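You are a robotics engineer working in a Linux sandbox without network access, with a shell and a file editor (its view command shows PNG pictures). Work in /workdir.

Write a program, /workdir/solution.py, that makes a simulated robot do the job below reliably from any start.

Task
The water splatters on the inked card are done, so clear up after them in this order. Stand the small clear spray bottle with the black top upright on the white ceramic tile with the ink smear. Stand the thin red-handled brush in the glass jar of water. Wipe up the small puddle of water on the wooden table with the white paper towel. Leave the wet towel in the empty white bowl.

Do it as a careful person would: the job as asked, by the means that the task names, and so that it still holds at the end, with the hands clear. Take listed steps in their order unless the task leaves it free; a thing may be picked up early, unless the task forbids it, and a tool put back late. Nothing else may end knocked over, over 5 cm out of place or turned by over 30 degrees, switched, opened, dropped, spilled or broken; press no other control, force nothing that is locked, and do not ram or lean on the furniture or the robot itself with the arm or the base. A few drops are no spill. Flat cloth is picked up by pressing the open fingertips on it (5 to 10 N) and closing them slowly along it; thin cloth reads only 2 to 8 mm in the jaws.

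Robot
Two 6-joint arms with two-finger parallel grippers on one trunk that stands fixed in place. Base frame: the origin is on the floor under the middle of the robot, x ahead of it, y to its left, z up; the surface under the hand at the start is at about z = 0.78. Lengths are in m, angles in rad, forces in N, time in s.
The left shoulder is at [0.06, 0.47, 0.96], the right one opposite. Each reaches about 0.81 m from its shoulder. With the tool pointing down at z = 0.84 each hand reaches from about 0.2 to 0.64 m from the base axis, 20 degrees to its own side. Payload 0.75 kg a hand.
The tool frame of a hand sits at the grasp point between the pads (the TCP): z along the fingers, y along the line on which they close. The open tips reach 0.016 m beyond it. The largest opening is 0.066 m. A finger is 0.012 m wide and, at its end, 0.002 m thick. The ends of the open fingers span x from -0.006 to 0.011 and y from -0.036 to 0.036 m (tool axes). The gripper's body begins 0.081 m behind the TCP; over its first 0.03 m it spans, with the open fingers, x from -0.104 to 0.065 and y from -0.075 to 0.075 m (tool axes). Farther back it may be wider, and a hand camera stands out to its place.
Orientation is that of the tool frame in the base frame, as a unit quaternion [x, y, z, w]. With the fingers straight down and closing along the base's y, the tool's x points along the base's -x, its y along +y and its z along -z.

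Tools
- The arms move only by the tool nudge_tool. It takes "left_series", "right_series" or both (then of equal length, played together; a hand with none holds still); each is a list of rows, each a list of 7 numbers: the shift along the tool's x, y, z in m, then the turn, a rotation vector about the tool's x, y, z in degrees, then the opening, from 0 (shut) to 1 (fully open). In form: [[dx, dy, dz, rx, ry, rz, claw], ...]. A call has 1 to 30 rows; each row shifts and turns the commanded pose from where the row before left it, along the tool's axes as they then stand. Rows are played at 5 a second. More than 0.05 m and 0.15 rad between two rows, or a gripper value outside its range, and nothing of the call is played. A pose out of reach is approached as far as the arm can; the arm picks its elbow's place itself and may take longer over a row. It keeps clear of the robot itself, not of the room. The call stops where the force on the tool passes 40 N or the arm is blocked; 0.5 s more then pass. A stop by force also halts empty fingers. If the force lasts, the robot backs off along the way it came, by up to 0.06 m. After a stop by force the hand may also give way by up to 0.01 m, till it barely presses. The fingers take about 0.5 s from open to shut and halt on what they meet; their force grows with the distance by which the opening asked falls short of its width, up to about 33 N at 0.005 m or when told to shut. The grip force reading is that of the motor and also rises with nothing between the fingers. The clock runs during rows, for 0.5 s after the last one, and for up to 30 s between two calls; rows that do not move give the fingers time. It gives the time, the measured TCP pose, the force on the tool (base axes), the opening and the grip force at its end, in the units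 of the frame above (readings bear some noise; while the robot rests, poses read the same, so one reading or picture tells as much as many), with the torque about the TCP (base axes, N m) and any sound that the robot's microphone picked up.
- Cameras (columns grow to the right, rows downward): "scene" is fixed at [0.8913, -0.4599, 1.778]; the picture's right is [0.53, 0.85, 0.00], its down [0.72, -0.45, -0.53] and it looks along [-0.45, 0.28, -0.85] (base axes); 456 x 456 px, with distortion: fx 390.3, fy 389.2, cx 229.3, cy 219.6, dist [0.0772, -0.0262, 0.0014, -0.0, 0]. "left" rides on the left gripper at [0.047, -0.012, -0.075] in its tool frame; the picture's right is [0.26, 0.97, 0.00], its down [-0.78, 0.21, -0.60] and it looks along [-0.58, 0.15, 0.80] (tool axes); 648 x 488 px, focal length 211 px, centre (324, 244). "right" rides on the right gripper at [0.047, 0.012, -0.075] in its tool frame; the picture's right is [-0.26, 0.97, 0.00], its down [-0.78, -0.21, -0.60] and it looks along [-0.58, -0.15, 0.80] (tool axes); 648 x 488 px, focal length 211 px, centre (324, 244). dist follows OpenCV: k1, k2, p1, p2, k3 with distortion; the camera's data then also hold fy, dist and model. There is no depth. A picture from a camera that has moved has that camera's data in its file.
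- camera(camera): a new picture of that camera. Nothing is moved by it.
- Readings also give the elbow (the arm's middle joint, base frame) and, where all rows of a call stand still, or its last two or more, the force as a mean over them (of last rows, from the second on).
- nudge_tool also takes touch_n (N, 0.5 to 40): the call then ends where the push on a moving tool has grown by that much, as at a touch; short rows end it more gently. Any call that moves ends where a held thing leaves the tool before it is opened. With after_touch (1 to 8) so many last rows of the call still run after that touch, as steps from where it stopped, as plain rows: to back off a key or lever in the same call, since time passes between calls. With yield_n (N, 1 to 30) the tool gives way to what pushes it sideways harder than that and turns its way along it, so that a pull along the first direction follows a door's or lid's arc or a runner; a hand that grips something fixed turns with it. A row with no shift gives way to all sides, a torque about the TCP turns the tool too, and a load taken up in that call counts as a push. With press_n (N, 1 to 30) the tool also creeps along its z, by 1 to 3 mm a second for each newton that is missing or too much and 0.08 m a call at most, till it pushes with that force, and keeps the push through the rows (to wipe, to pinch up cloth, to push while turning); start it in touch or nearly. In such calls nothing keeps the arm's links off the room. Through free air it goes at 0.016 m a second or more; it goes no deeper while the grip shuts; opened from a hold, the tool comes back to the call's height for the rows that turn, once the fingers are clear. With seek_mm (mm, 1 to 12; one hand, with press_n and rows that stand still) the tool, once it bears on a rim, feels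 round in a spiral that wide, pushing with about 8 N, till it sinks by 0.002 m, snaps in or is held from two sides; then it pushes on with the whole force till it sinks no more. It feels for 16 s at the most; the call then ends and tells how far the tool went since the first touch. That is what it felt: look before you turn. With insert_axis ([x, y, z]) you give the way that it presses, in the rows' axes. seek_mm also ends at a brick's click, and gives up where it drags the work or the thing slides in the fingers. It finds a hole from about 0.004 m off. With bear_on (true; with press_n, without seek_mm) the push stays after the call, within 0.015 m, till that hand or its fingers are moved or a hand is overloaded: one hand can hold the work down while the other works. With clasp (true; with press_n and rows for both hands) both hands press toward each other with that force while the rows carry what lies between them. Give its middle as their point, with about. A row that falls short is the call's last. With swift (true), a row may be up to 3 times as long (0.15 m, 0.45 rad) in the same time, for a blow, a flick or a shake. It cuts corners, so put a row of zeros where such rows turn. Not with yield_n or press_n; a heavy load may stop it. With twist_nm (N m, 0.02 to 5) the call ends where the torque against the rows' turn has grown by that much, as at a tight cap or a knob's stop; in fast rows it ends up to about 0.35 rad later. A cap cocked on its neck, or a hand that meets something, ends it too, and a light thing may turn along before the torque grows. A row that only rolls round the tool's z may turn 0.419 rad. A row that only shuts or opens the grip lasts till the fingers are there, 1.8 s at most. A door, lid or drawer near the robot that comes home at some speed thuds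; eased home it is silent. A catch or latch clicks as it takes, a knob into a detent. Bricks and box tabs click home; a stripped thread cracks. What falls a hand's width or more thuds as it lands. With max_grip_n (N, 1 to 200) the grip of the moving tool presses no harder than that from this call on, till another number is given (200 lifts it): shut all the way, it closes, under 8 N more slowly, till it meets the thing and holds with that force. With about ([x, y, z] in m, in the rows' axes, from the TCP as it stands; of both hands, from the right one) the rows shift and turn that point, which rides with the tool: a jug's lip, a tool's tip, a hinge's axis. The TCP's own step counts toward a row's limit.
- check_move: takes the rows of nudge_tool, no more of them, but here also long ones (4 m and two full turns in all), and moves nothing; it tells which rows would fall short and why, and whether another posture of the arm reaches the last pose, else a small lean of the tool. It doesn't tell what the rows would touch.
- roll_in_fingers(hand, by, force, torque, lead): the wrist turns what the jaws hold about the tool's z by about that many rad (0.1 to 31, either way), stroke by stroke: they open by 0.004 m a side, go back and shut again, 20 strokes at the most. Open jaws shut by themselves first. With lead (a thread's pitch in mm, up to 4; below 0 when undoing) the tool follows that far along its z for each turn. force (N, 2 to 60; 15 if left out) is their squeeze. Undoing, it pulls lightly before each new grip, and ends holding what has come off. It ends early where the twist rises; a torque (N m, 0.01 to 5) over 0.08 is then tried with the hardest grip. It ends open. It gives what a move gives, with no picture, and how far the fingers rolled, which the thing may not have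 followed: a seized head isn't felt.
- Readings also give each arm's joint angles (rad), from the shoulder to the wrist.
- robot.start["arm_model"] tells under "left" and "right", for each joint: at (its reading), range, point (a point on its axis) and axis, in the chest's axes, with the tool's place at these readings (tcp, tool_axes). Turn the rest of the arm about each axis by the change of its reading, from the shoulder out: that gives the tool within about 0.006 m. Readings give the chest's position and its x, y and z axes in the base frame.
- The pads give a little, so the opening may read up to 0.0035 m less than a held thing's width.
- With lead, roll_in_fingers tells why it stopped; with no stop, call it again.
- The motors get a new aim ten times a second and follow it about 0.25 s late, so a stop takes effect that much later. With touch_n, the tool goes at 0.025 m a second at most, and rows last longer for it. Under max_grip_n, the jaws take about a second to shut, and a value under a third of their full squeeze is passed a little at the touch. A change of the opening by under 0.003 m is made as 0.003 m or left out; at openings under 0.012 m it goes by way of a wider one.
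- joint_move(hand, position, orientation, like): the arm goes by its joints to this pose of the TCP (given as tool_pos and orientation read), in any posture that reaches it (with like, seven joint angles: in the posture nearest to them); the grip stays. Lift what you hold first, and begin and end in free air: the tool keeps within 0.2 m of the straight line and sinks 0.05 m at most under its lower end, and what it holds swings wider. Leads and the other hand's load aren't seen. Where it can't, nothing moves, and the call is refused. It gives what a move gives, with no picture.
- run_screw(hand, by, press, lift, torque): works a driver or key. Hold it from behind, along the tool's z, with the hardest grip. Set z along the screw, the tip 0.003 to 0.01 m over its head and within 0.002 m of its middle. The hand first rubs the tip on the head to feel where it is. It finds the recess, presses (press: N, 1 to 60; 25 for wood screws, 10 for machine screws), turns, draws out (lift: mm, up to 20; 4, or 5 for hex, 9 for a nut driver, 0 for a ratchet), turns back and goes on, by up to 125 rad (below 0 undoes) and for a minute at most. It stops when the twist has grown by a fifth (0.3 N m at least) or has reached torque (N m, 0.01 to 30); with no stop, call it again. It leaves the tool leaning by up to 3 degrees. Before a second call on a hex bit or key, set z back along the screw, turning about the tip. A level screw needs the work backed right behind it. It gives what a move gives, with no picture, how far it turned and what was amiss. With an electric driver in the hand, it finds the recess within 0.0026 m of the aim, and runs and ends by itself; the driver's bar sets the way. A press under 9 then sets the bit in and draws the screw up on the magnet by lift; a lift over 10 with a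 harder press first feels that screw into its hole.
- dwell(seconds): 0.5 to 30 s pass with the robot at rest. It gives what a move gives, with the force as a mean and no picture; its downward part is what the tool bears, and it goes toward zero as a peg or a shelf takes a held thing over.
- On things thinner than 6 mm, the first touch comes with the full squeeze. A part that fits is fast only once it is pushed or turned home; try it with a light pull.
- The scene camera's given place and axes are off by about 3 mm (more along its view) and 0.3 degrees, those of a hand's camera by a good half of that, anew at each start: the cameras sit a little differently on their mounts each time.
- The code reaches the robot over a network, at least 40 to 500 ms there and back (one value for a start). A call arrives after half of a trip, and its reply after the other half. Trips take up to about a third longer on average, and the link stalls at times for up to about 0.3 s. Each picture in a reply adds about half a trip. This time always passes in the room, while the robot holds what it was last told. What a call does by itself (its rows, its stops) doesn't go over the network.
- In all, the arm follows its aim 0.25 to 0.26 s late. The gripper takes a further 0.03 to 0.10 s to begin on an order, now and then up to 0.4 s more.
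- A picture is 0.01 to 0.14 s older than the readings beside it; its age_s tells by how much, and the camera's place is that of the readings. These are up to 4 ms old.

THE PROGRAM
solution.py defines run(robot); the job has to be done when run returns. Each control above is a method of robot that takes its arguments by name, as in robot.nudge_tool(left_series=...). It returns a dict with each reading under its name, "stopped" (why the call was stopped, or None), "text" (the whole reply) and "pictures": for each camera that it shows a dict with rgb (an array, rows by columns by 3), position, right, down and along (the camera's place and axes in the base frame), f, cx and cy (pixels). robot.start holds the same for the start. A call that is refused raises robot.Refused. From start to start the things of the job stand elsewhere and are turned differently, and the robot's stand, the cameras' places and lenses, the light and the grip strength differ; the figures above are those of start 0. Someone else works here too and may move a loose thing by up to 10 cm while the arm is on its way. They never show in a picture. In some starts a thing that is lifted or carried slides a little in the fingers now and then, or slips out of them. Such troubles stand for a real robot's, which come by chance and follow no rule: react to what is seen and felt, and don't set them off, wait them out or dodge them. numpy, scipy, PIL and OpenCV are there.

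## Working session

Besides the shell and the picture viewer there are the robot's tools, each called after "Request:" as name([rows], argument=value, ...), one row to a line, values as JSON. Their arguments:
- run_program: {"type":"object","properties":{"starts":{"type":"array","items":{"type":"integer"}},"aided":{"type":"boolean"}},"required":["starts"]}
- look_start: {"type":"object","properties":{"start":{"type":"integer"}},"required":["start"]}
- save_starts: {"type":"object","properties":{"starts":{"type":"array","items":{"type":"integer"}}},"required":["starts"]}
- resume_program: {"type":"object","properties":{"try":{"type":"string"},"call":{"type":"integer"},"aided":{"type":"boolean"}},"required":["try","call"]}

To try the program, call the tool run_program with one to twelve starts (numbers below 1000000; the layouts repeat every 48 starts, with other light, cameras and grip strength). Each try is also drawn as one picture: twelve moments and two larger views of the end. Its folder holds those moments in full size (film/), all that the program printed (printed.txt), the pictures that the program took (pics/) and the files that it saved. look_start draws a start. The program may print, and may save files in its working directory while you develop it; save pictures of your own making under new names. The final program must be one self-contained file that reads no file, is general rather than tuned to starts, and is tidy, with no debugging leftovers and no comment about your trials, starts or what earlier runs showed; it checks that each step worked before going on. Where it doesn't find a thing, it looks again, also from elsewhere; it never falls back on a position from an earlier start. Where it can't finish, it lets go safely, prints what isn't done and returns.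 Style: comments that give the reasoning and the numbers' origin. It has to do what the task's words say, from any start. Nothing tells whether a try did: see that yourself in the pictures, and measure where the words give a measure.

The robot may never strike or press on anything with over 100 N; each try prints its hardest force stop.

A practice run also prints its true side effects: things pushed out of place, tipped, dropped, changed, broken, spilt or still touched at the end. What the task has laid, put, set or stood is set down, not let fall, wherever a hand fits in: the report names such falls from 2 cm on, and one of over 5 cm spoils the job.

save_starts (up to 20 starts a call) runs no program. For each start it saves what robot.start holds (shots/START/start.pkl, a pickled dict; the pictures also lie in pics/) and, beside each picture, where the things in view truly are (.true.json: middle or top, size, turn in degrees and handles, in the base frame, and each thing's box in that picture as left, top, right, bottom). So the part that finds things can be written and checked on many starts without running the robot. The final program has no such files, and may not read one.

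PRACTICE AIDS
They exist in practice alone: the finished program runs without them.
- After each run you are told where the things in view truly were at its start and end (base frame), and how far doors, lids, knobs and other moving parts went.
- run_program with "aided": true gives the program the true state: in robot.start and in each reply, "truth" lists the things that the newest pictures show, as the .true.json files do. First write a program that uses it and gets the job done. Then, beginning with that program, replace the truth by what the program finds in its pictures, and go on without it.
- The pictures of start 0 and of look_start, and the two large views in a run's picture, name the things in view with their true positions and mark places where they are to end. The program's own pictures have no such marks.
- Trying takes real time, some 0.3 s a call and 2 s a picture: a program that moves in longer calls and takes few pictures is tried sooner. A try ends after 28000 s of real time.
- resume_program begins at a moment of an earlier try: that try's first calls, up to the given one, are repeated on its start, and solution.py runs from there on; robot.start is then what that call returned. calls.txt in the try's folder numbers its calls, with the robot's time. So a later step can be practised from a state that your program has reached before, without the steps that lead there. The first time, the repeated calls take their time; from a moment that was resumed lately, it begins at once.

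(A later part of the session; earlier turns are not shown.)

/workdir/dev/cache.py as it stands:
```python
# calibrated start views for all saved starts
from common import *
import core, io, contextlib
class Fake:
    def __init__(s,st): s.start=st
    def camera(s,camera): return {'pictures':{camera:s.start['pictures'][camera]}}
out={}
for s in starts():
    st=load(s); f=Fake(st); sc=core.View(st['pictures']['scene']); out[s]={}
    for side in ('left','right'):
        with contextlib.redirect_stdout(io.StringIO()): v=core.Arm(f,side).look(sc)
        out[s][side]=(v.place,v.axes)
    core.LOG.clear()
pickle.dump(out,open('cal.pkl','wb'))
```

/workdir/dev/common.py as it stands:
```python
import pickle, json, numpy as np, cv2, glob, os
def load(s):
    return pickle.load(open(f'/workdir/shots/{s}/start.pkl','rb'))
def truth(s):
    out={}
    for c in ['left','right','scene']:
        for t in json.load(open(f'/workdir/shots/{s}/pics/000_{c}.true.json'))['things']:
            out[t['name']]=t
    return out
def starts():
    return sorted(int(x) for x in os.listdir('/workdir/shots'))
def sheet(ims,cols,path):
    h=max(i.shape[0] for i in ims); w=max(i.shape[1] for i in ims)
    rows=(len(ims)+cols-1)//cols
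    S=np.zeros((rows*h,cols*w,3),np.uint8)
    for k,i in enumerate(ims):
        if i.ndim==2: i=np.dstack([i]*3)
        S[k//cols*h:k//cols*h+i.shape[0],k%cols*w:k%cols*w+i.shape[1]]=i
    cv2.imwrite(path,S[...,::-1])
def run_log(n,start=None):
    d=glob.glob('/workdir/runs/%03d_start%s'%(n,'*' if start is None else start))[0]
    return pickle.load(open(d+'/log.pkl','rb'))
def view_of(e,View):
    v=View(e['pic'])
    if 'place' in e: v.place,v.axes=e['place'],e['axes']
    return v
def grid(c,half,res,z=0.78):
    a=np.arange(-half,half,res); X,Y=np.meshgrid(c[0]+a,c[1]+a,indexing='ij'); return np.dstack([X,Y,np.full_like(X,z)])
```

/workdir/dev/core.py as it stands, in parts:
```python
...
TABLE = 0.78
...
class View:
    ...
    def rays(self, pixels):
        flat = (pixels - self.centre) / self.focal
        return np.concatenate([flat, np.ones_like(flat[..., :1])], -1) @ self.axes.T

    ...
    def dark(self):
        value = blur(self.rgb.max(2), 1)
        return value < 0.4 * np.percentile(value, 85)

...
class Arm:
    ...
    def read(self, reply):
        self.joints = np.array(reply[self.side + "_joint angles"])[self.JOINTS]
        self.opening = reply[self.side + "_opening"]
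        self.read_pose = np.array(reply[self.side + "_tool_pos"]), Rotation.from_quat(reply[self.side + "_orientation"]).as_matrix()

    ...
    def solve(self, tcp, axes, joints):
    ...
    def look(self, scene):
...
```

View /workdir/dev/a.png

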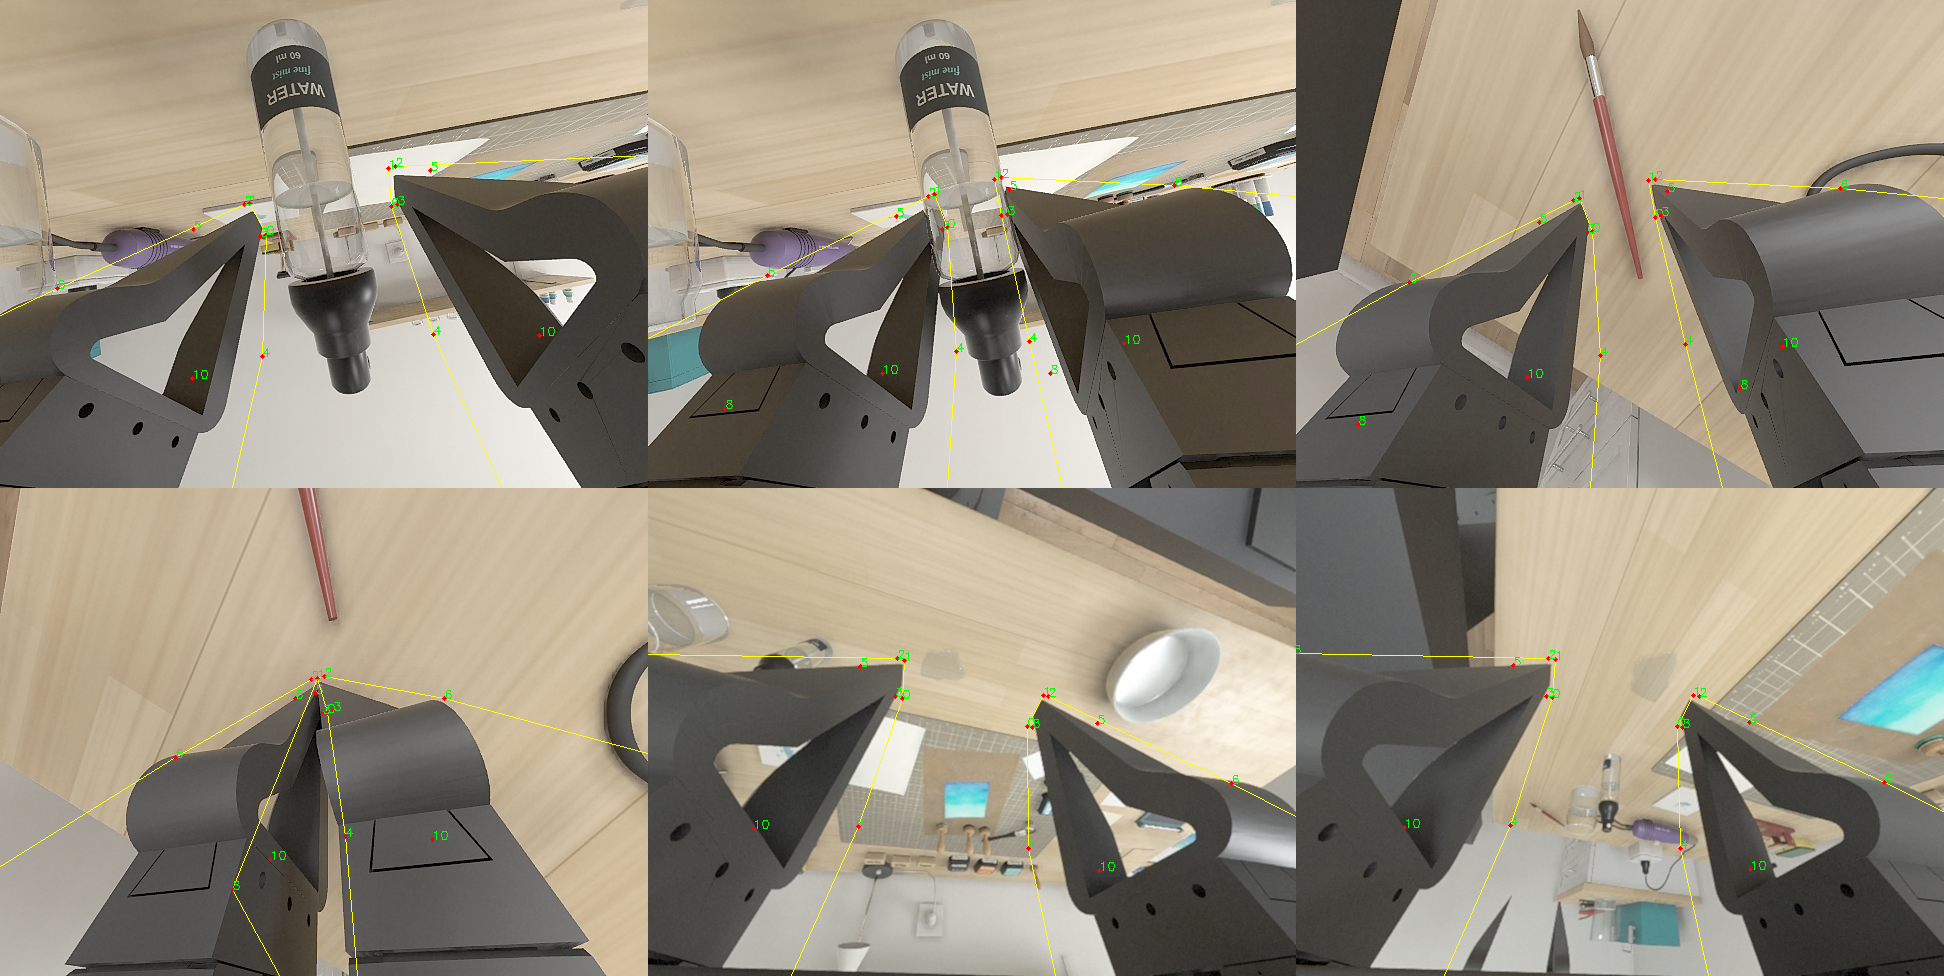

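```bash
cd /workdir/dev; cat > c2.py <<'E'
from common import *
from core import *
for n in (10,9):
  for i,e in enumerate(run_log(n)):
    v=view_of(e,View)
    r,g,b=np.moveaxis(np.log(v.rgb.astype(np.float32)+12),-1,0)
    F=np.dstack([(r+g+b)/3,r-b,r-g])[::4,::4]; ok=~v.dark()[::4,::4]
    h,w=v.rgb.shape[:2]; rays=v.rays(np.dstack(np.meshgrid(np.arange(0,w,4),np.arange(0,h,4))))
    P=v.place+rays*((TABLE-v.place[2])/np.minimum(rays[...,2:],-1e-3))
    m=ok&(P[...,0]>.22)&(P[...,0]<.49)&(abs(P[...,1])<.5)
    print(n,i,e['cam'][0],m.sum(),np.median(F[m],0).round(2) if m.any() else None, 'mean',v.rgb.mean().round(0), np.percentile(v.rgb.max(2),85))
E
python c2.py | sort -k1,1n -k3,3 -k2,2n | awk '{printf "%s;  ", $0; if (NR%2==0) print ""}'
```

```text
9 0 l 5160 [5.02 0.34 0.1 ] mean 96.0 175.0;  9 4 l 4547 [5.22 0.34 0.1 ] mean 106.0 202.0;  
9 5 l 4317 [5.06 0.33 0.1 ] mean 85.0 168.0;  9 7 l 4503 [5.13 0.34 0.1 ] mean 93.0 182.0;  
9 8 l 4333 [5.06 0.34 0.1 ] mean 86.0 168.0;  9 10 l 4519 [5.1  0.34 0.1 ] mean 91.0 177.0;  
9 11 l 4349 [5.07 0.34 0.1 ] mean 87.0 170.0;  9 13 l 4531 [5.13 0.34 0.1 ] mean 94.0 183.0;  
9 16 l 8336 [5.12 0.33 0.1 ] mean 114.0 186.0;  9 19 l 4780 [5.02 0.34 0.1 ] mean 88.0 162.0;  
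9 21 l 6160 [5.08 0.3  0.09] mean 109.0 192.0;  9 23 l 5583 [5.09 0.3  0.09] mean 103.0 188.0;  
9 24 l 6067 [5.06 0.36 0.11] mean 98.0 173.0;  9 1 r 5041 [5.05 0.33 0.1 ] mean 102.0 169.0;  
9 3 r 0 None mean 122.0 204.0;  9 14 r 4634 [4.98 0.32 0.09] mean 95.0 167.0;  
9 18 r 4620 [4.99 0.32 0.09] mean 90.0 167.0;  9 2 s 1459 [5.03 0.3  0.1 ] mean 104.0 162.0;  
9 6 s 1405 [4.99 0.3  0.1 ] mean 101.0 157.0;  9 9 s 1408 [5.  0.3 0.1] mean 102.0 157.0;  
9 12 s 1406 [5.  0.3 0.1] mean 102.0 158.0;  9 15 s 1427 [5.01 0.3  0.1 ] mean 102.0 158.0;  
9 17 s 1388 [5.01 0.3  0.1 ] mean 101.0 158.0;  9 20 s 1445 [5.02 0.3  0.1 ] mean 102.0 159.0;  
9 22 s 1444 [5.01 0.3  0.1 ] mean 102.0 159.0;  10 0 l 5605 [5.08 0.38 0.12] mean 108.0 190.0;  
10 2 l 1470 [4.96 0.4  0.12] mean 91.0 160.0;  10 4 l 1474 [4.97 0.4  0.12] mean 93.0 162.0;  
10 6 l 5192 [5.13 0.39 0.12] mean 96.0 187.0;  10 11 l 5134 [5.12 0.39 0.12] mean 91.0 186.0;  
10 29 l 5303 [5.09 0.39 0.12] mean 93.0 181.0;  10 32 l 5302 [5.14 0.39 0.12] mean 98.0 191.0;  
10 35 l 5303 [5.06 0.39 0.12] mean 88.0 174.0;  10 38 l 5303 [5.2  0.39 0.12] mean 103.0 202.0;  
10 1 r 5558 [5.15 0.39 0.14] mean 109.0 196.0;  10 3 r 7204 [5.04 0.4  0.14] mean 104.0 179.0;  
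10 5 r 3951 [5.11 0.4  0.14] mean 98.0 188.0;  10 7 r 7623 [4.97 0.42 0.15] mean 108.0 184.0;  
10 8 r 5296 [4.97 0.38 0.14] mean 109.0 188.0;  10 9 r 5862 [4.96 0.38 0.14] mean 105.0 186.0;  
10 10 r 5837 [5.04 0.38 0.14] mean 98.0 193.0;  10 13 r 3199 [5.05 0.39 0.14] mean 96.0 186.0;  
10 15 r 0 None mean 101.0 198.0;  10 17 r 0 None mean 98.0 192.0;  
10 19 r 0 None mean 117.0 205.0;  10 20 r 3221 [5.06 0.41 0.15] mean 98.0 179.0;  
10 21 r 7306 [5.02 0.39 0.14] mean 90.0 172.0;  10 22 r 9202 [4.88 0.4  0.15] mean 85.0 152.0;  
10 23 r 10527 [4.96 0.4  0.15] mean 95.0 168.0;  10 24 r 9658 [5.02 0.4  0.15] mean 105.0 177.0;  
10 26 r 6203 [5.03 0.39 0.14] mean 95.0 173.0;  10 27 r 3200 [5.21 0.33 0.13] mean 116.0 208.0;  
10 30 r 1833 [5.24 0.28 0.11] mean 108.0 191.0;  10 33 r 4187 [5.19 0.28 0.11] mean 112.0 200.0;  
10 36 r 3694 [5.14 0.31 0.12] mean 101.0 195.0;  10 12 s 1779 [5.04 0.31 0.09] mean 111.0 170.0;  
10 14 s 1662 [5.09 0.31 0.09] mean 109.0 170.0;  10 16 s 1680 [5.09 0.31 0.09] mean 109.0 170.0;  
10 18 s 1695 [5.09 0.31 0.09] mean 109.0 171.0;  10 25 s 1758 [5.1  0.31 0.09] mean 111.0 176.0;  
10 28 s 1813 [5.1  0.31 0.09] mean 112.0 176.0;  10 31 s 1803 [5.1  0.31 0.09] mean 111.0 175.0;  
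10 34 s 1754 [5.1  0.31 0.09] mean 111.0 175.0;  10 37 s 1808 [5.1  0.31 0.09] mean 111.0 176.0;  
```

```bash
cd /workdir/dev; cat > p1_base.py <<'E'
import copy
import itertools
from collections import namedtuple

import cv2
import numpy as np
from scipy import ndimage
from scipy.spatial.transform import Rotation

TABLE = 0.78
UP = np.array([0.0, 0.0, 1.0])
DEG = np.pi / 180
FULL_OPENING = 0.066


class Trouble(Exception):
    """A step did not go as planned."""


def turn(vector):
    return Rotation.from_rotvec(vector).as_matrix()


def turn_of(matrix):
    return Rotation.from_matrix(matrix).as_rotvec()


def attitude(heading, lean):
    """Tool axes with the fingers leaning from straight down toward heading; jaws level."""
    return turn(UP * heading) @ turn([0, -lean, 0]) @ np.diag([-1.0, 1, -1])


def at(xy, z):
    return np.array([xy[0], xy[1], z])


def toward(heading):
    return np.stack([np.cos(heading), np.sin(heading), np.zeros_like(heading)], -1)


def heading_of(vector):
    return np.arctan2(vector[1], vector[0])


def apart(a, b):
    return np.linalg.norm(np.asarray(a)[..., :2] - np.asarray(b)[..., :2], axis=-1)


def unit(vectors):
    return vectors / np.maximum(np.linalg.norm(vectors, axis=-1, keepdims=True), 1e-9)


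def ramp(values, zero, one):
    return np.clip((values - zero) / (one - zero), 0, 1)


def blur(image, sigma):
    return cv2.GaussianBlur(np.asarray(image, np.float32), (0, 0), sigma)


def disc(size):
    return cv2.getStructuringElement(cv2.MORPH_ELLIPSE, (size, size))


def grow(mask, size):
    return cv2.dilate(mask.astype(np.uint8), disc(size)) > 0


def shrink(mask, size):
    return cv2.erode(mask.astype(np.uint8), disc(size)) > 0


CELL = 0.0025
GRID = np.dstack(np.meshgrid(np.arange(0.14, 0.9, CELL), np.arange(-0.75, 0.85, CELL), [TABLE], indexing="ij"))


def log_colour(rgb):
    r, g, b = np.moveaxis(np.log(rgb.astype(np.float32) + 12), -1, 0)
    return np.dstack([(r + g + b) / 3, r - b, r - g])


class View:
    """A picture with the place and the lens of its camera."""

    def __init__(self, picture, wood=None):
        self.rgb = picture["rgb"]
        self.place = np.array(picture["position"], float)
        self.axes = Rotation.from_matrix(np.transpose([picture[k] for k in ("right", "down", "along")])).as_matrix()
        self.focal = np.array([picture["f"], picture.get("fy", picture["f"])])
        self.centre = np.array([picture["cx"], picture["cy"]], float)
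        self.dist = np.array(picture.get("dist", np.zeros(5)), float)
        value = blur(self.rgb.max(2), 1)
        self.dark = value < 0.4 * np.percentile(value, 85)
        self.open = np.ones(value.shape, np.float32)
        self.free = (~grow(shrink(self.dark, 7), 13)).astype(np.float32)
        colour = log_colour(blur(self.rgb, 0.7))
        strip = GRID[32:136:4, 120:500:4]
        self.wood = np.median(self.sample(colour, strip)[self.sample(self.free, strip) > 0.99], 0) if wood is None else wood
        light, warm, pink = np.moveaxis(colour - self.wood, -1, 0)
        pale = -(warm + pink) / 0.45
        like_wood = (np.abs(pale) < 0.2) & ~self.dark
        light = light - (np.percentile(light[like_wood], 60) if like_wood.any() else 0)
        off_grey = pink - 0.36 * warm
        self.shades = {
            "light": light,
            "pale": pale,
            "white": ramp(pale, 0.55, 0.8) * ramp(pale, 1.55, 1.35) * ramp(light, -0.15, 0.05),
            "blue": ramp(pale, 1.35, 1.7) * ramp(light, -0.6, -0.4),
            "black": ramp(light, -0.45, -1.0) * ramp(np.abs(off_grey), 0.25, 0.12),
            "dim": ramp(light, -0.15, -0.6) * ramp(off_grey, 0.25, 0.12),
            "red": ramp(off_grey, 0.04, 0.25) * ramp(warm, -0.2, 0.0),
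            "purple": ramp(off_grey, 0.15, 0.25) * ramp(warm, -0.3, -0.45),
        }

    def project(self, points):
        local = (points - self.place) @ self.axes
        depth = np.maximum(local[..., 2], 1e-3)
        x, y = local[..., 0] / depth, local[..., 1] / depth
        k1, k2, p1, p2, k3 = self.dist
        r2 = np.minimum(x * x + y * y, 1.2)
        gain = 1 + r2 * (k1 + r2 * (k2 + r2 * k3))
        pixels = np.stack([x * gain + 2 * p1 * x * y + p2 * (r2 + 2 * x * x),
                           y * gain + p1 * (r2 + 2 * y * y) + 2 * p2 * x * y], -1) * self.focal + self.centre
        return np.where(local[..., 2:] > 1e-3, np.clip(pixels, -1e4, 1e4), -1e4).astype(np.float32)

    def rays(self, pixels):
        flat = (pixels - self.centre) / self.focal
        return np.concatenate([flat, np.ones_like(flat[..., :1])], -1) @ self.axes.T

    def sample(self, image, points):
        return cv2.remap(np.asarray(image, np.float32), self.project(points), None, cv2.INTER_LINEAR)

    def hide(self, corners):
        outline = cv2.convexHull(self.project(corners).astype(np.int32))
        cv2.fillConvexPoly(self.open, outline, 0)
        self.free *= self.open

    def moved(self, change, pivot):
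        view = copy.copy(self)
        rotation = turn(change[3:])
        view.place, view.axes = pivot + change[:3] + rotation @ (self.place - pivot), rotation @ self.axes
        return view


FINGER = np.array([[0.012, 0, 0.017], [-0.007, 0, 0.017], [-0.016, 0, -0.04], [-0.016, 0, -0.085],
                   [0.023, 0.003, -0.02], [0.025, 0.03, -0.04], [0.022, 0.05, -0.065], [0, 0.05, -0.085]])


def align(view, scene, pivot, doubt):
    scale = 3
    height, width = np.array(view.rgb.shape[:2]) // scale

    def reduced(image):
        whole = np.asarray(image, np.float32)[:height * scale, :width * scale]
        return cv2.resize(whole, (width, height), interpolation=cv2.INTER_AREA)

    def detail(image, mask, sigma):
        fine, coarse = (blur(image * mask[..., None], s) / (blur(mask, s)[..., None] + 1e-4) for s in (sigma, 4 * sigma))
        return (fine - coarse) * [1, 1.5, 2]

    seen, known = log_colour(reduced(view.rgb)), log_colour(scene.rgb)
    free = reduced(view.free) > 0.99
    scene_free = ~grow(shrink(scene.dark, 3), 7)
    pixels = np.dstack(np.meshgrid(np.arange(width), np.arange(height))) * scale + (scale - 1) / 2
    change, prior = np.zeros(6), np.linalg.inv(doubt)
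    levels = [5] * 6 + [3] * 6 if np.trace(doubt[3:, 3:]) > (2 * DEG) ** 2 else [2.5] * 3
    for sigma in levels + [1.5] * 5 + [1] * 7:
        trial = view.moved(change, pivot)
        rays = trial.rays(pixels)
        points = trial.place + rays * ((TABLE - trial.place[2]) / np.minimum(rays[..., 2:], -1e-3))
        mask = (free & (unit(rays)[..., 2] < -0.15) & (points[..., 0] > 0.2) & (points[..., 0] < 0.98)
                & (scene.sample(scene_free, points) > 0.99))
        inner = shrink(mask, 3)
        if inner.sum() < 1500:
            return change, doubt, 0.0
        a, b = detail(seen, mask, sigma), detail(scene.sample(known, points), mask, sigma)
        down, right = (g[inner][..., None] for g in np.gradient((a + b) / 2, axis=(0, 1)))
        local = (points[inner] - trial.place) @ trial.axes
        du, dv = (view.focal[i] / scale * (trial.axes[:, i] - trial.axes[:, 2] * local[:, [i]] / local[:, 2:]) / local[:, 2:]
                  for i in (0, 1))
        slope = right * du[:, None] + down * dv[:, None]
        jacobian = np.concatenate([slope, np.cross((points[inner] - pivot - change[:3])[:, None], slope)], 2)
        misfit = blur(((a - b) ** 2).sum(2) * mask, 2 * sigma)[inner] / blur(mask, 2 * sigma)[inner]
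        weighted = (jacobian / ((misfit + 0.02 ** 2) * 12 * sigma ** 2)[:, None, None]).reshape(-1, 6)
        information = weighted.T @ jacobian.reshape(-1, 6)
        change = change + 1.3 * np.linalg.solve(information + prior, weighted.T @ (a - b)[inner].ravel() - prior @ change)
    a, b = np.tanh(a[inner] / 0.15).ravel(), np.tanh(b[inner] / 0.15).ravel()
    return change, np.linalg.inv(information + prior), a @ b / np.sqrt((a @ a) * (b @ b))


E
cat > p2_find.py <<'E'
Band = namedtuple("Band", "shade heights radii weight")
Rod = namedtuple("Rod", "foot axis score")

BOTTLE_RADIUS = 0.0165
BOTTLE = [
    Band("black", [0.090, 0.094, 0.098, 0.109, 0.114, 0.122, 0.127], [0.0165, 0.0165, 0.016, 0.011, 0.011, 0.007, 0.007], 1.0),
    Band("black", [0.017, 0.024, 0.031], [0.0165] * 3, 0.3),
    Band("black", [0.058, 0.066, 0.074, 0.082], [0.0165] * 4, -0.4),
    Band("black", [0.135, 0.14, 0.15], [0.007] * 3, -0.3),
]
BRUSH_LENGTH = 0.172
BRUSH = [
    Band("red", np.linspace(0.05, 0.169, 12), np.interp(np.arange(12), [0, 3, 11], [0.0035, 0.004, 0.0018]), 1.0),
    Band("red", [0.036, 0.044, 0.175, 0.183], [0.002] * 4, -0.3),
    Band("dim", [0.010, 0.015, 0.020], [0.003, 0.0035, 0.0035], 0.25),
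]


def rod_score(view, model, feet, axes):
    """How well a round body fits the picture, for each of many poses, and how much of it is in sight."""
    score, sight = 0.0, []
    for band in model:
        centres = feet[:, None] + axes[:, None] * np.asarray(band.heights)[:, None]
        rays = centres - view.place
        distance = np.linalg.norm(rays, axis=-1, keepdims=True)
        side = unit(np.cross(axes[:, None], rays))
        front = np.cross(axes[:, None], side)
        radius, pixel = np.asarray(band.radii)[:, None], distance / view.focal[0]
        shade = view.shades[band.shade] * view.open

        def mean(points):
            points = points.reshape(len(feet), -1, 3)
            seen = view.sample(view.open, points).mean(1)
            return view.sample(shade, points).mean(1) / np.maximum(seen, 0.3), seen

        if band.weight < 0:
            score = score + band.weight * mean(centres + front * radius * 0.7)[0]
            continue
        slant = np.clip(radius / np.maximum(-(rays * front).sum(-1, keepdims=True), 1e-6), 0, 0.9)
        steps = 1.5 * pixel + radius * [0, 0.3, 0.7]
        edges = [(slant * front + sign * np.sqrt(1 - slant ** 2) * side)[:, :, None] for sign in (1, -1)]
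        inside, seen = mean(np.stack([centres[:, :, None] + edge * np.maximum(radius - steps, 0)[..., None] for edge in edges], 1))
        outside = mean(np.stack([centres[:, :, None] + edge * (radius + steps)[..., None] for edge in edges], 1))[0]
        score = score + band.weight * (inside - outside)
        sight.append(seen)
    return score, sight[0]


def fit_rod(views, model, pose_of, guesses, spread):
    def scores(trials):
        feet, axes = np.broadcast_arrays(*pose_of(trials))
        score, sight = np.moveaxis([rod_score(view, model, feet, axes) for view in views], 1, 0)
        return (score * sight).sum(0) / np.maximum(sight.sum(0), 0.7)

    chance = np.random.default_rng(0)
    if len(guesses) == 0:
        return Rod(np.zeros(3), UP, -1.0)
    guesses = chance.permutation(guesses)[:24000]
    best = guesses[np.argmax(np.concatenate([scores(part) for part in np.array_split(guesses, len(guesses) // 3000 + 1)]))]
    scatter = np.diag(np.square(spread))
    for _ in range(9):
        trials = np.vstack([best, chance.multivariate_normal(best, scatter, 300)])
        values = scores(trials)
        leaders = trials[np.argsort(-values)[:25]]
        best, scatter = leaders[0], 1.3 * np.cov(leaders.T)
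    foot, axis = np.broadcast_arrays(*pose_of(leaders.mean(0)[None]))
    return Rod(foot[0], axis[0], values.max())


def spots(views, shade, height, stride):
    points = GRID[::stride, ::stride] + UP * height
    hits = sum(view.sample(view.shades[shade] * view.open, points) > 0.35 for view in views)
    return points[(hits > 0) & (points[..., 0] > 0.17) & (points[..., 0] < 0.86)][:, :2]


def with_headings(places, count):
    return np.c_[np.repeat(places, count, 0), np.tile(np.arange(count) * 2 * np.pi / count, len(places))]


def lying(height, middle):
    return lambda p: (np.c_[p[:, :2], np.full(len(p), TABLE + height)] - middle * toward(p[:, 2]), toward(p[:, 2]))


def find_standing_bottle(views, floor=TABLE):
    return fit_rod(views, BOTTLE, lambda p: (np.c_[p, np.full(len(p), floor)], UP),
                   spots(views, "black", floor - TABLE + 0.1, 2), [0.004, 0.004])


def find_lying_bottle(views):
    return fit_rod(views, BOTTLE, lying(BOTTLE_RADIUS, 0.1), with_headings(spots(views, "black", BOTTLE_RADIUS, 3), 16), [0.005, 0.005, 0.2])


def find_lying_brush(views):
    return fit_rod(views, BRUSH, lying(0.004, 0.11), with_headings(spots(views, "red", 0.004, 1), 60), [0.005, 0.005, 0.05])


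def stencil(radius):
    steps = np.arange(-int(radius / CELL) - 1, int(radius / CELL) + 2) * CELL
    return steps[:, None] + 1j * steps[None, :]


def around(image, inner, outer):
    ring = (np.abs(stencil(outer)) >= inner) & (np.abs(stencil(outer)) <= outer)
    return cv2.filter2D(np.asarray(image, np.float32), -1, (ring / ring.sum()).astype(np.float32), borderType=cv2.BORDER_CONSTANT)


def rim_score(view, radius, height):
    points = GRID + UP * height
    seen = shrink(view.sample(view.free, points) > 0.99, 3)
    slope = np.dot(np.dstack(np.gradient(view.sample(view.shades["light"], points))), [1, 1j])
    grain = seen * slope ** 2 / (blur(np.abs(slope) ** 2, 1) + 0.02 ** 2)
    offsets = stencil(radius + 2 * CELL)
    ring = ramp(np.abs(np.abs(offsets) - radius), 2 * CELL, 0.5 * CELL)
    kernel = ring / ring.sum() * np.exp(2j * np.angle(offsets))
    return sum(cv2.filter2D(part(grain).astype(np.float32), -1, part(kernel).astype(np.float32)) for part in (np.real, np.imag))


def disc_score(view, image, radius, height):
    points = GRID + UP * height
    values, seen = view.sample(image * view.free, points), view.sample(view.free, points)
    inside, outside = (around(values, *ring) / np.maximum(around(seen, *ring), 0.3) for ring in ((0, radius), (radius, radius + 0.015)))
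    return inside, outside, around(seen, 0, radius)


Place = namedtuple("Place", "centre score")


def best_place(scores, sights):
    total = np.sum(np.multiply(scores, sights), 0) / np.maximum(np.sum(sights, 0), 0.7)
    return Place(GRID[np.unravel_index(np.argmax(total), total.shape)], total.max())


JAR_RADIUS, JAR_HEIGHT, WATER_HEIGHT = 0.034, 0.086, 0.043
def jar_map(view):
    glassy = ramp(view.shades["pale"], 0.1, 0.35)
    inside, outside, sight = disc_score(view, glassy, JAR_RADIUS, WATER_HEIGHT)
    rims = [rim_score(view, r, h) for r, h in ((0.033, JAR_HEIGHT), (0.031, WATER_HEIGHT), (0.032, 0.003))]
    return rims, inside, outside, sight
E
cat > tf.py <<'E'
from common import *
import time,sys
exec(open('p1_base.py').read()+open('p2_find.py').read())
np.set_printoptions(precision=3,suppress=True,linewidth=250)
cal=pickle.load(open('cal.pkl','rb'))
def views_of(s):
    st=load(s); V={}
    for cam in ('scene','right','left'):
        v=View(st['pictures'][cam])
        if cam!='scene':
            p=np.array(st[cam+'_tool_pos']); R=Rotation.from_quat(st[cam+'_orientation']).as_matrix()
            for sg in (1,-1): v.hide(p+((FINGER+[0,0.033,0])*[1,sg,1])@R.T)
            v.place,v.axes=cal[s][cam]
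        V[cam]=v
    return V
E
cat > t4.py <<'E'
from tf import *
for s in starts():
    V=views_of(s); T=truth(s); out=[]; t0=time.time()
    for vs in ([V['scene']],list(V.values())):
        b=find_standing_bottle(vs); out.append('bot %4.0f %.2f'%(apart(b.foot,T['mister bottle']['centre'])*1e3,b.score))
    for vs in ([V['scene']],[V['right']]):
        b=find_lying_brush(vs); out.append('br %4.0f %4.0f %.2f'%(apart(b.foot+b.axis*0.086,T['round brush']['centre'])*1e3,(heading_of(-b.axis)/DEG-T['round brush']['yaw']+180)%360-180,b.score))
    print(s,' | '.join(out),'%.1fs'%(time.time()-t0))
E
python t4.py
```

```text
0 bot    4 0.76 | bot    4 0.76 | br    4   -1 0.90 | br    5   -1 1.18 1.3s
1 bot    6 0.78 | bot  447 0.88 | br    7   -1 0.91 | br    8   -1 1.18 1.2s
2 bot   10 0.77 | bot   10 0.77 | br    8   -0 1.02 | br    7    0 1.15 1.1s
3 bot    6 0.78 | bot    4 0.75 | br    3   -1 0.76 | br    5   -1 1.11 1.1s
4 bot  467 0.94 | bot   10 0.82 | br   12   -0 0.52 | br   12    1 1.12 1.2s
5 bot    8 0.85 | bot    8 0.85 | br   11   -0 0.83 | br    9   -0 1.10 1.2s
6 bot    7 0.87 | bot    7 0.87 | br    6    0 1.17 | br    5    0 1.18 1.1s
7 bot    3 0.90 | bot    3 0.90 | br    6    0 0.78 | br    2    1 1.17 1.3s
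8 bot   12 0.94 | bot    8 0.84 | br    5   -1 0.39 | br   10    0 1.03 1.0s
9 bot   10 0.84 | bot  764 0.81 | br   12   -1 0.90 | br  525 -131 0.41 1.2s
10 bot   14 0.94 | bot   15 0.84 | br   15    0 0.85 | br   14    0 1.11 1.3s
11 bot   10 0.95 | bot    9 0.85 | br   10   -0 0.52 | br    8    1 1.14 1.2s
12 bot  504 0.84 | bot    5 0.82 | br    4    0 0.52 | br    6   -0 0.53 0.9s
13 bot    5 0.82 | bot    5 0.82 | br    5   -0 0.59 | br    6    0 1.10 1.1s
14 bot   17 0.94 | bot   17 0.94 | br   11    0 0.94 | br   10    1 1.15 1.3s
15 bot   13 0.86 | bot   12 0.73 | br   14   -0 0.68 | br   14   -1 1.14 1.3s
16 bot  461 0.88 | bot   10 0.86 | br    6    0 0.98 | br    8    0 1.14 1.3s
17 bot    6 0.93 | bot    6 0.84 | br    7    1 0.97 | br    7   -0 1.19 0.9s
18 bot   10 0.87 | bot   10 0.87 | br    8    0 1.01 | br    8    0 1.15 1.2s
19 bot    7 0.78 | bot  475 0.78 | br    6   -1 0.98 | br   35   -0 0.38 1.0s
20 bot  459 0.87 | bot    5 0.85 | br   10    1 0.56 | br    9   -0 1.20 1.1s
21 bot   12 0.95 | bot    6 0.87 | br   12    1 0.56 | br    7   -0 1.20 1.2s
22 bot    3 0.86 | bot    3 0.86 | br    6   -1 0.77 | br    6   -0 1.06 1.2s
23 bot    2 0.81 | bot    2 0.77 | br    3    0 0.77 | br    2    1 1.17 1.2s
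24 bot   10 0.88 | bot   11 0.83 | br  608 -160 0.42 | br   16   -1 0.93 0.9s
25 bot   13 0.85 | bot  511 0.82 | br   10   -0 0.47 | br   13   -0 1.17 0.9s
26 bot    9 0.91 | bot    9 0.90 | br    9    0 0.99 | br    9    0 1.15 1.1s
27 bot   14 0.82 | bot  462 0.78 | br   17    0 0.92 | br   23    0 1.13 0.9s
28 bot  497 0.86 | bot  768 0.85 | br   11    2 0.36 | br    0  180 0.74 1.0s
29 bot    2 0.85 | bot    1 0.80 | br    3   -0 0.84 | br    3   -1 1.22 1.3s
30 bot  490 0.87 | bot    4 0.85 | br    2    1 0.58 | br    2    0 1.14 1.1s
31 bot    3 0.85 | bot  623 0.46 | br    9   -1 0.66 | br    6   -1 1.12 1.0s
32 bot  477 0.88 | bot    9 0.76 | br    3    0 0.49 | br   36   -1 1.07 1.1s
33 bot    5 0.78 | bot  710 0.84 | br    2    0 0.56 | br    5   -1 1.17 1.1s
34 bot    6 0.91 | bot    5 0.83 | br    9    1 0.84 | br    7    0 1.16 1.2s
35 bot    6 0.91 | bot    6 0.91 | br   10   -0 0.53 | br    9    1 1.17 1.1s
36 bot  492 0.91 | bot    8 0.87 | br    6    0 0.52 | br    8   -0 1.20 1.2s
37 bot    4 0.89 | bot    4 0.87 | br    7    0 0.69 | br    5    0 1.10 1.0s
38 bot    2 0.88 | bot    1 0.88 | br    7    1 0.78 | br    6    0 1.05 1.0s
39 bot    8 0.93 | bot    7 0.93 | br    3   -0 0.57 | br    5    0 1.16 1.1s
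40 bot    7 0.87 | bot    6 0.92 | br    5    1 0.66 | br    6    0 1.19 1.0s
41 bot    9 0.88 | bot  496 0.85 | br    4   -0 0.58 | br    8   -1 1.16 1.1s
42 bot    7 0.87 | bot 1040 0.76 | br    4   -1 0.65 | br    5   -1 1.20 1.1s
43 bot   10 0.89 | bot   10 0.89 | br   10   -1 0.66 | br   10   -0 1.16 1.1s
44 bot    6 0.80 | bot    7 0.76 | br    8    0 0.85 | br    6    0 1.08 1.1s
45 bot   11 0.82 | bot    9 0.70 | br    9   -0 0.53 | br   13   -1 1.21 1.1s
46 bot    2 0.94 | bot    2 0.93 | br    9    1 0.89 | br   43 -180 0.89 1.1s
47 bot    3 0.80 | bot    3 0.76 | br    5   -1 1.02 | br    6   -0 1.15 1.3s
48 bot   18 0.92 | bot   18 0.92 | br   12   -1 0.69 | br   14   -1 1.20 1.1s
49 bot   10 0.90 | bot   10 0.90 | br    5   -0 1.14 | br    9    0 1.09 1.1s
50 bot    6 0.89 | bot    6 0.88 | br    1   -0 0.75 | br    5    1 1.12 1.2s
51 bot   11 0.96 | bot   10 0.85 | br    8   -1 0.50 | br    8   -2 1.24 1.3s
52 bot  495 0.84 | bot    2 0.86 | br    3    0 0.50 | br    2    1 1.14 1.1s
53 bot    4 0.80 | bot    4 0.80 | br    7    0 0.66 | br    8    0 1.07 1.2s
54 bot    2 0.92 | bot    2 0.86 | br    2    1 1.16 | br    0    0 1.13 1.1s
55 bot  483 0.86 | bot    9 0.85 | br   17    0 0.72 | br   14    0 0.88 1.0s
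56 bot    6 0.82 | bot    6 0.82 | br    4   -0 0.40 | br    5   -0 1.11 1.1s
57 bot  493 0.83 | bot    6 0.80 | br    4    1 0.83 | br   12   -2 0.67 1.4s
58 bot    5 0.84 | bot    4 0.79 | br    5    0 0.91 | br    0    0 1.04 1.6s
59 bot    9 0.79 | bot    9 0.79 | br    8   -0 0.97 | br    9    0 1.12 1.4s
```

```bash
cd /workdir/dev; cat >> tf.py <<'E'
def crop(v,c,half=0.09,size=220,rod=None,model=None):
    p=v.project(np.array([c]))[0]; h=half*v.focal[0]/max(np.dot(c-v.place,v.axes[:,2]),0.02); k=size/2/h
    M=np.array([[k,0,size/2-k*p[0]],[0,k,size/2-k*p[1]]]); im=cv2.warpAffine(v.rgb,M,(size,size),flags=cv2.INTER_CUBIC)
    if rod is not None:
        for b in model:
            if b.weight<0: continue
            for hh,r in zip(b.heights,b.radii):
                cc=rod.foot+rod.axis*hh; sd=unit(np.cross(rod.axis,cc-v.place))
                for q in v.project(np.array([cc+sd*r,cc-sd*r])): cv2.circle(im,tuple(int(x) for x in M@[q[0],q[1],1]),1,(0,255,0),-1)
    return im
E
cat > t5.py <<'E'
from tf import *
ims=[]
for s in (1,4,9,12,19,25,28,31,33,42):
    V=views_of(s); T=truth(s)
    for vs in ([V['scene']],list(V.values())):
        b=find_standing_bottle(vs)
        for v in V.values():
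            im=crop(v,b.foot+UP*.07,rod=b,model=BOTTLE); cv2.putText(im,'%d %.2f %.2f'%(s,*[x[0] for x in rod_score(v,BOTTLE,b.foot[None],b.axis[None])]),(3,15),0,.5,(255,255,0)); ims.append(im)
sheet(ims,9,'a.png')
E
python t5.py
```

```text
(no output)
```

View /workdir/dev/a.png

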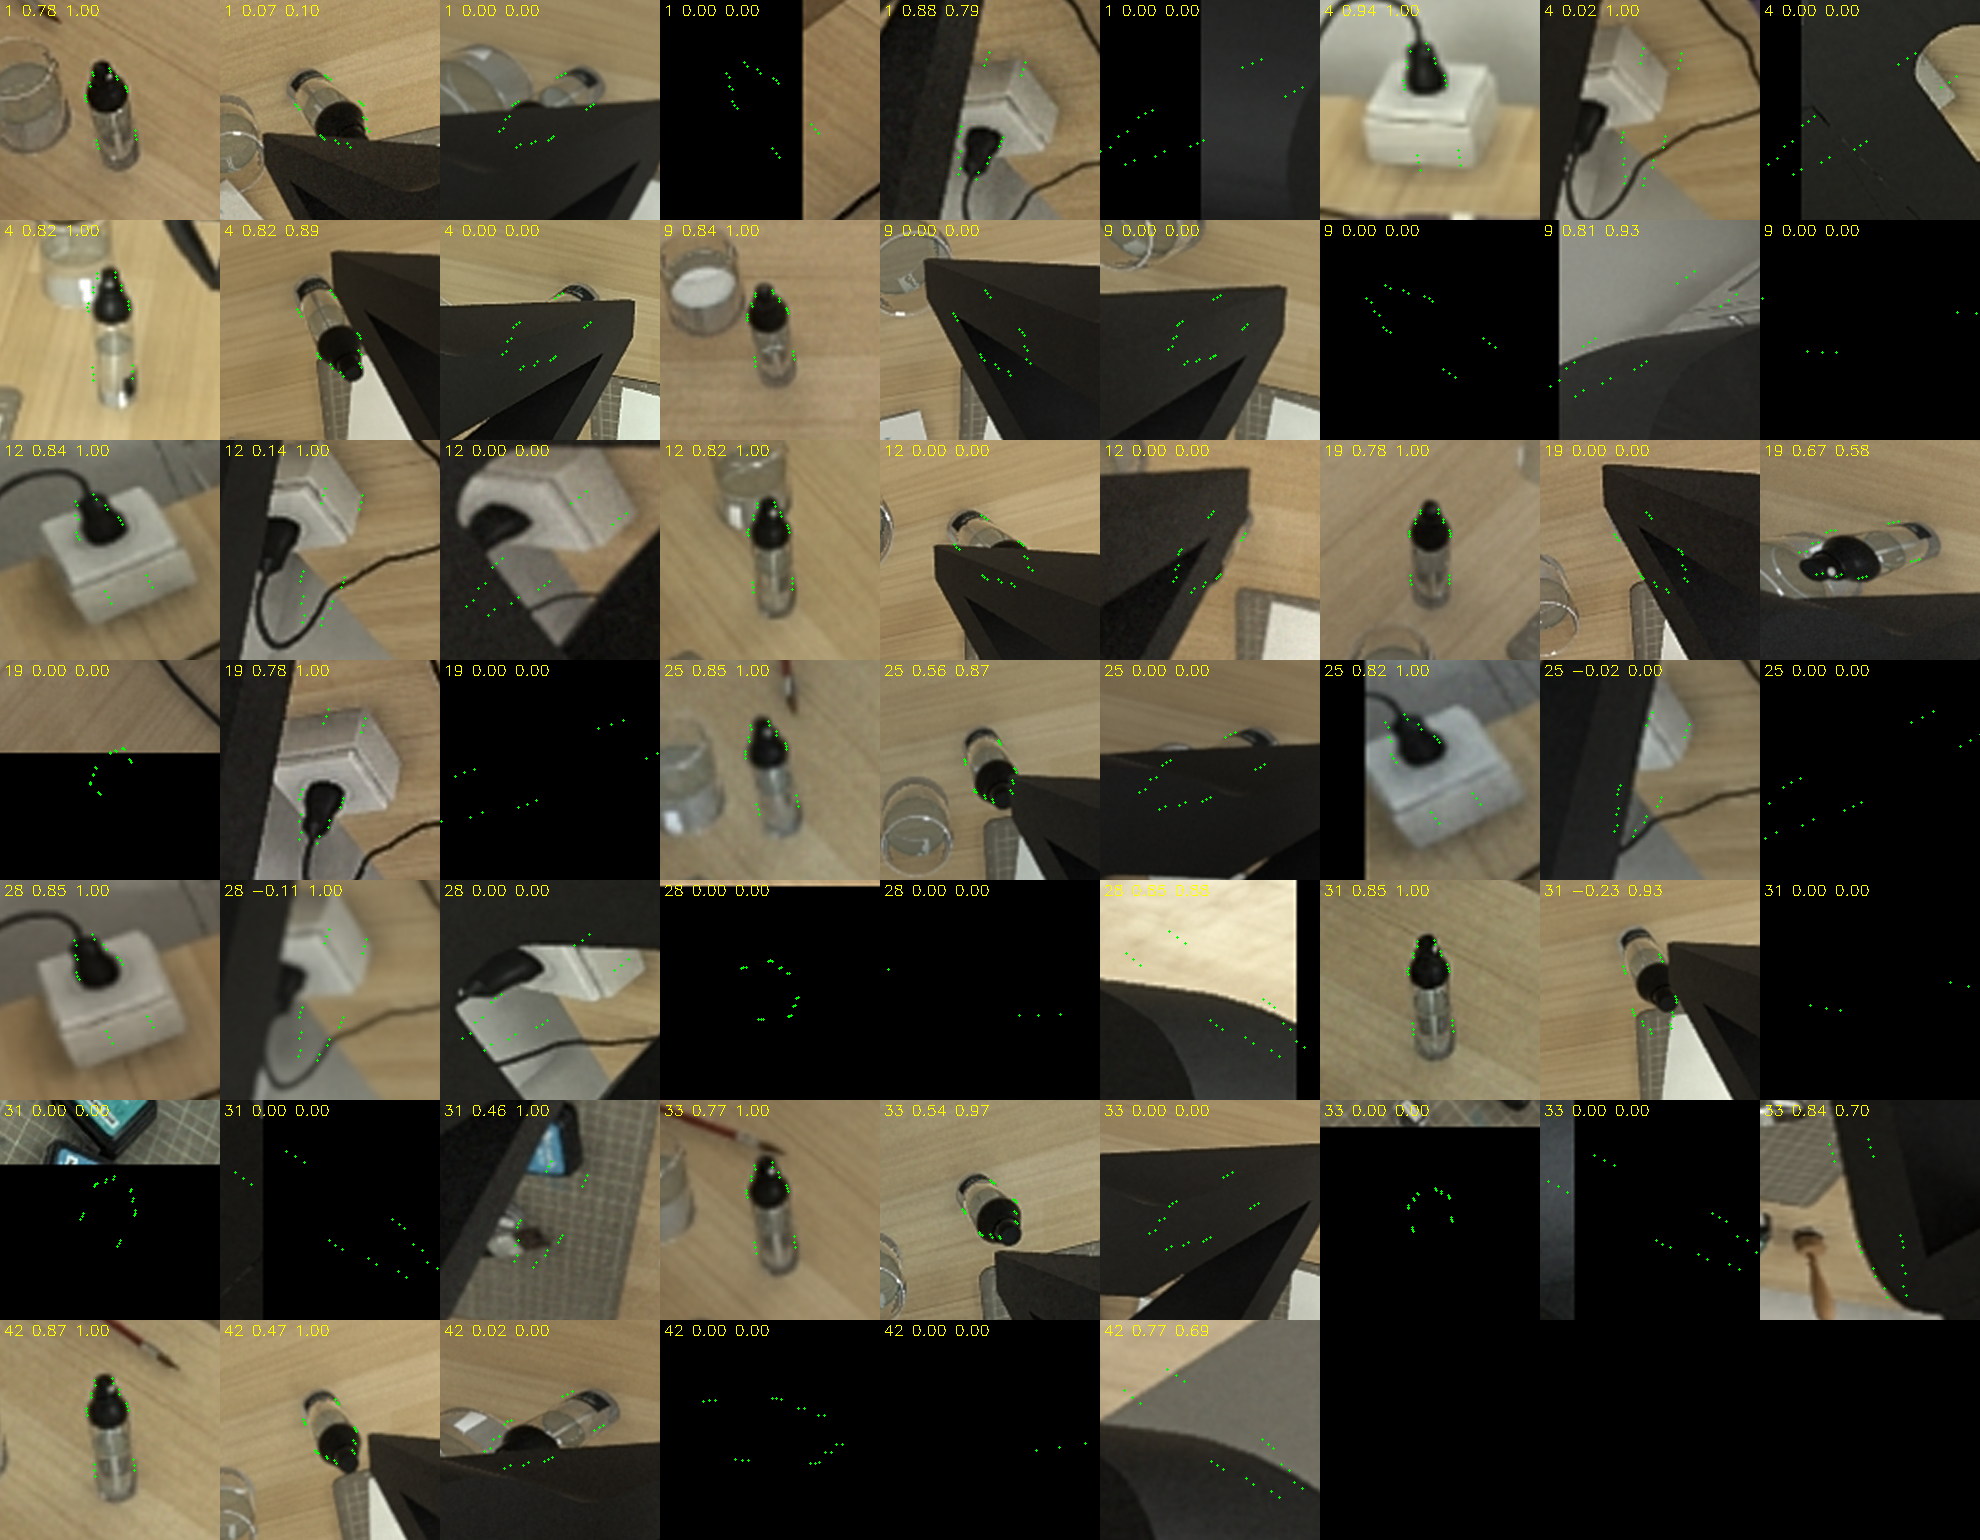

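```bash
cd /workdir/dev; cat > f1.py <<'E'
from tf import *
L=run_log(10)
ims=[]
FING=np.array([[0.012, 0, 0.017], [-0.007, 0, 0.017], [-0.016, 0, -0.04], [-0.016, 0, -0.085],
                   [0.023, 0.003, -0.02], [0.030, 0.025, -0.035], [0.028, 0.05, -0.06], [0, 0.05, -0.085]])
E_=[L[i] for i in (9,10,21,24)]
for s,cam in ((9,'right'),(28,'right'),(33,'left'),(42,'left'),(31,'right')):
    st=load(s); E_.append(dict(pic=st['pictures'][cam],open=0.066,p=np.array(st[cam+'_tool_pos']),R=Rotation.from_quat(st[cam+'_orientation']).as_matrix()))
for e in E_:
    v=View(e['pic'],np.array([5,.38,.12])); im=v.rgb.copy(); im=(255*(im/255.)**0.6).astype(np.uint8)
    for s in (1,-1):
        v.hide(e['p']+((FING+[0,e['open']/2,0])*[1,s,1])@e['R'].T)
    im[v.open==0,1]=np.minimum(im[v.open==0,1].astype(int)+50,255)
    ims.append(im)
sheet(ims,3,'a.png')
import core
from cache import Fake
E
sed -i '/^import core$/,$d' f1.py; python f1.py
cat > t6.py <<'E'
from common import *
import core
class Fake:
    def __init__(s,st): s.start=st
    def camera(s,camera): return {'pictures':{camera:s.start['pictures'][camera]}}
st=load(31); f=Fake(st); sc=core.View(st['pictures']['scene']); core.Arm(f,'right').look(sc); print(truth(31)['mister bottle'])
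E
python t6.py
```

```text
      look right match 0.59 [-17.2  28.9 -29. ] [-4.2 -4.4  4.2] chi 18.4
{'name': 'mister bottle', 'centre': [0.42, -0.2, 0.831], 'size': [0.033, 0.033, 0.103], 'yaw': -90.0, 'tilt': 0, 'foot_top_z': [0.78, 0.883], 'box': [187, 247, 201, 272]}
```

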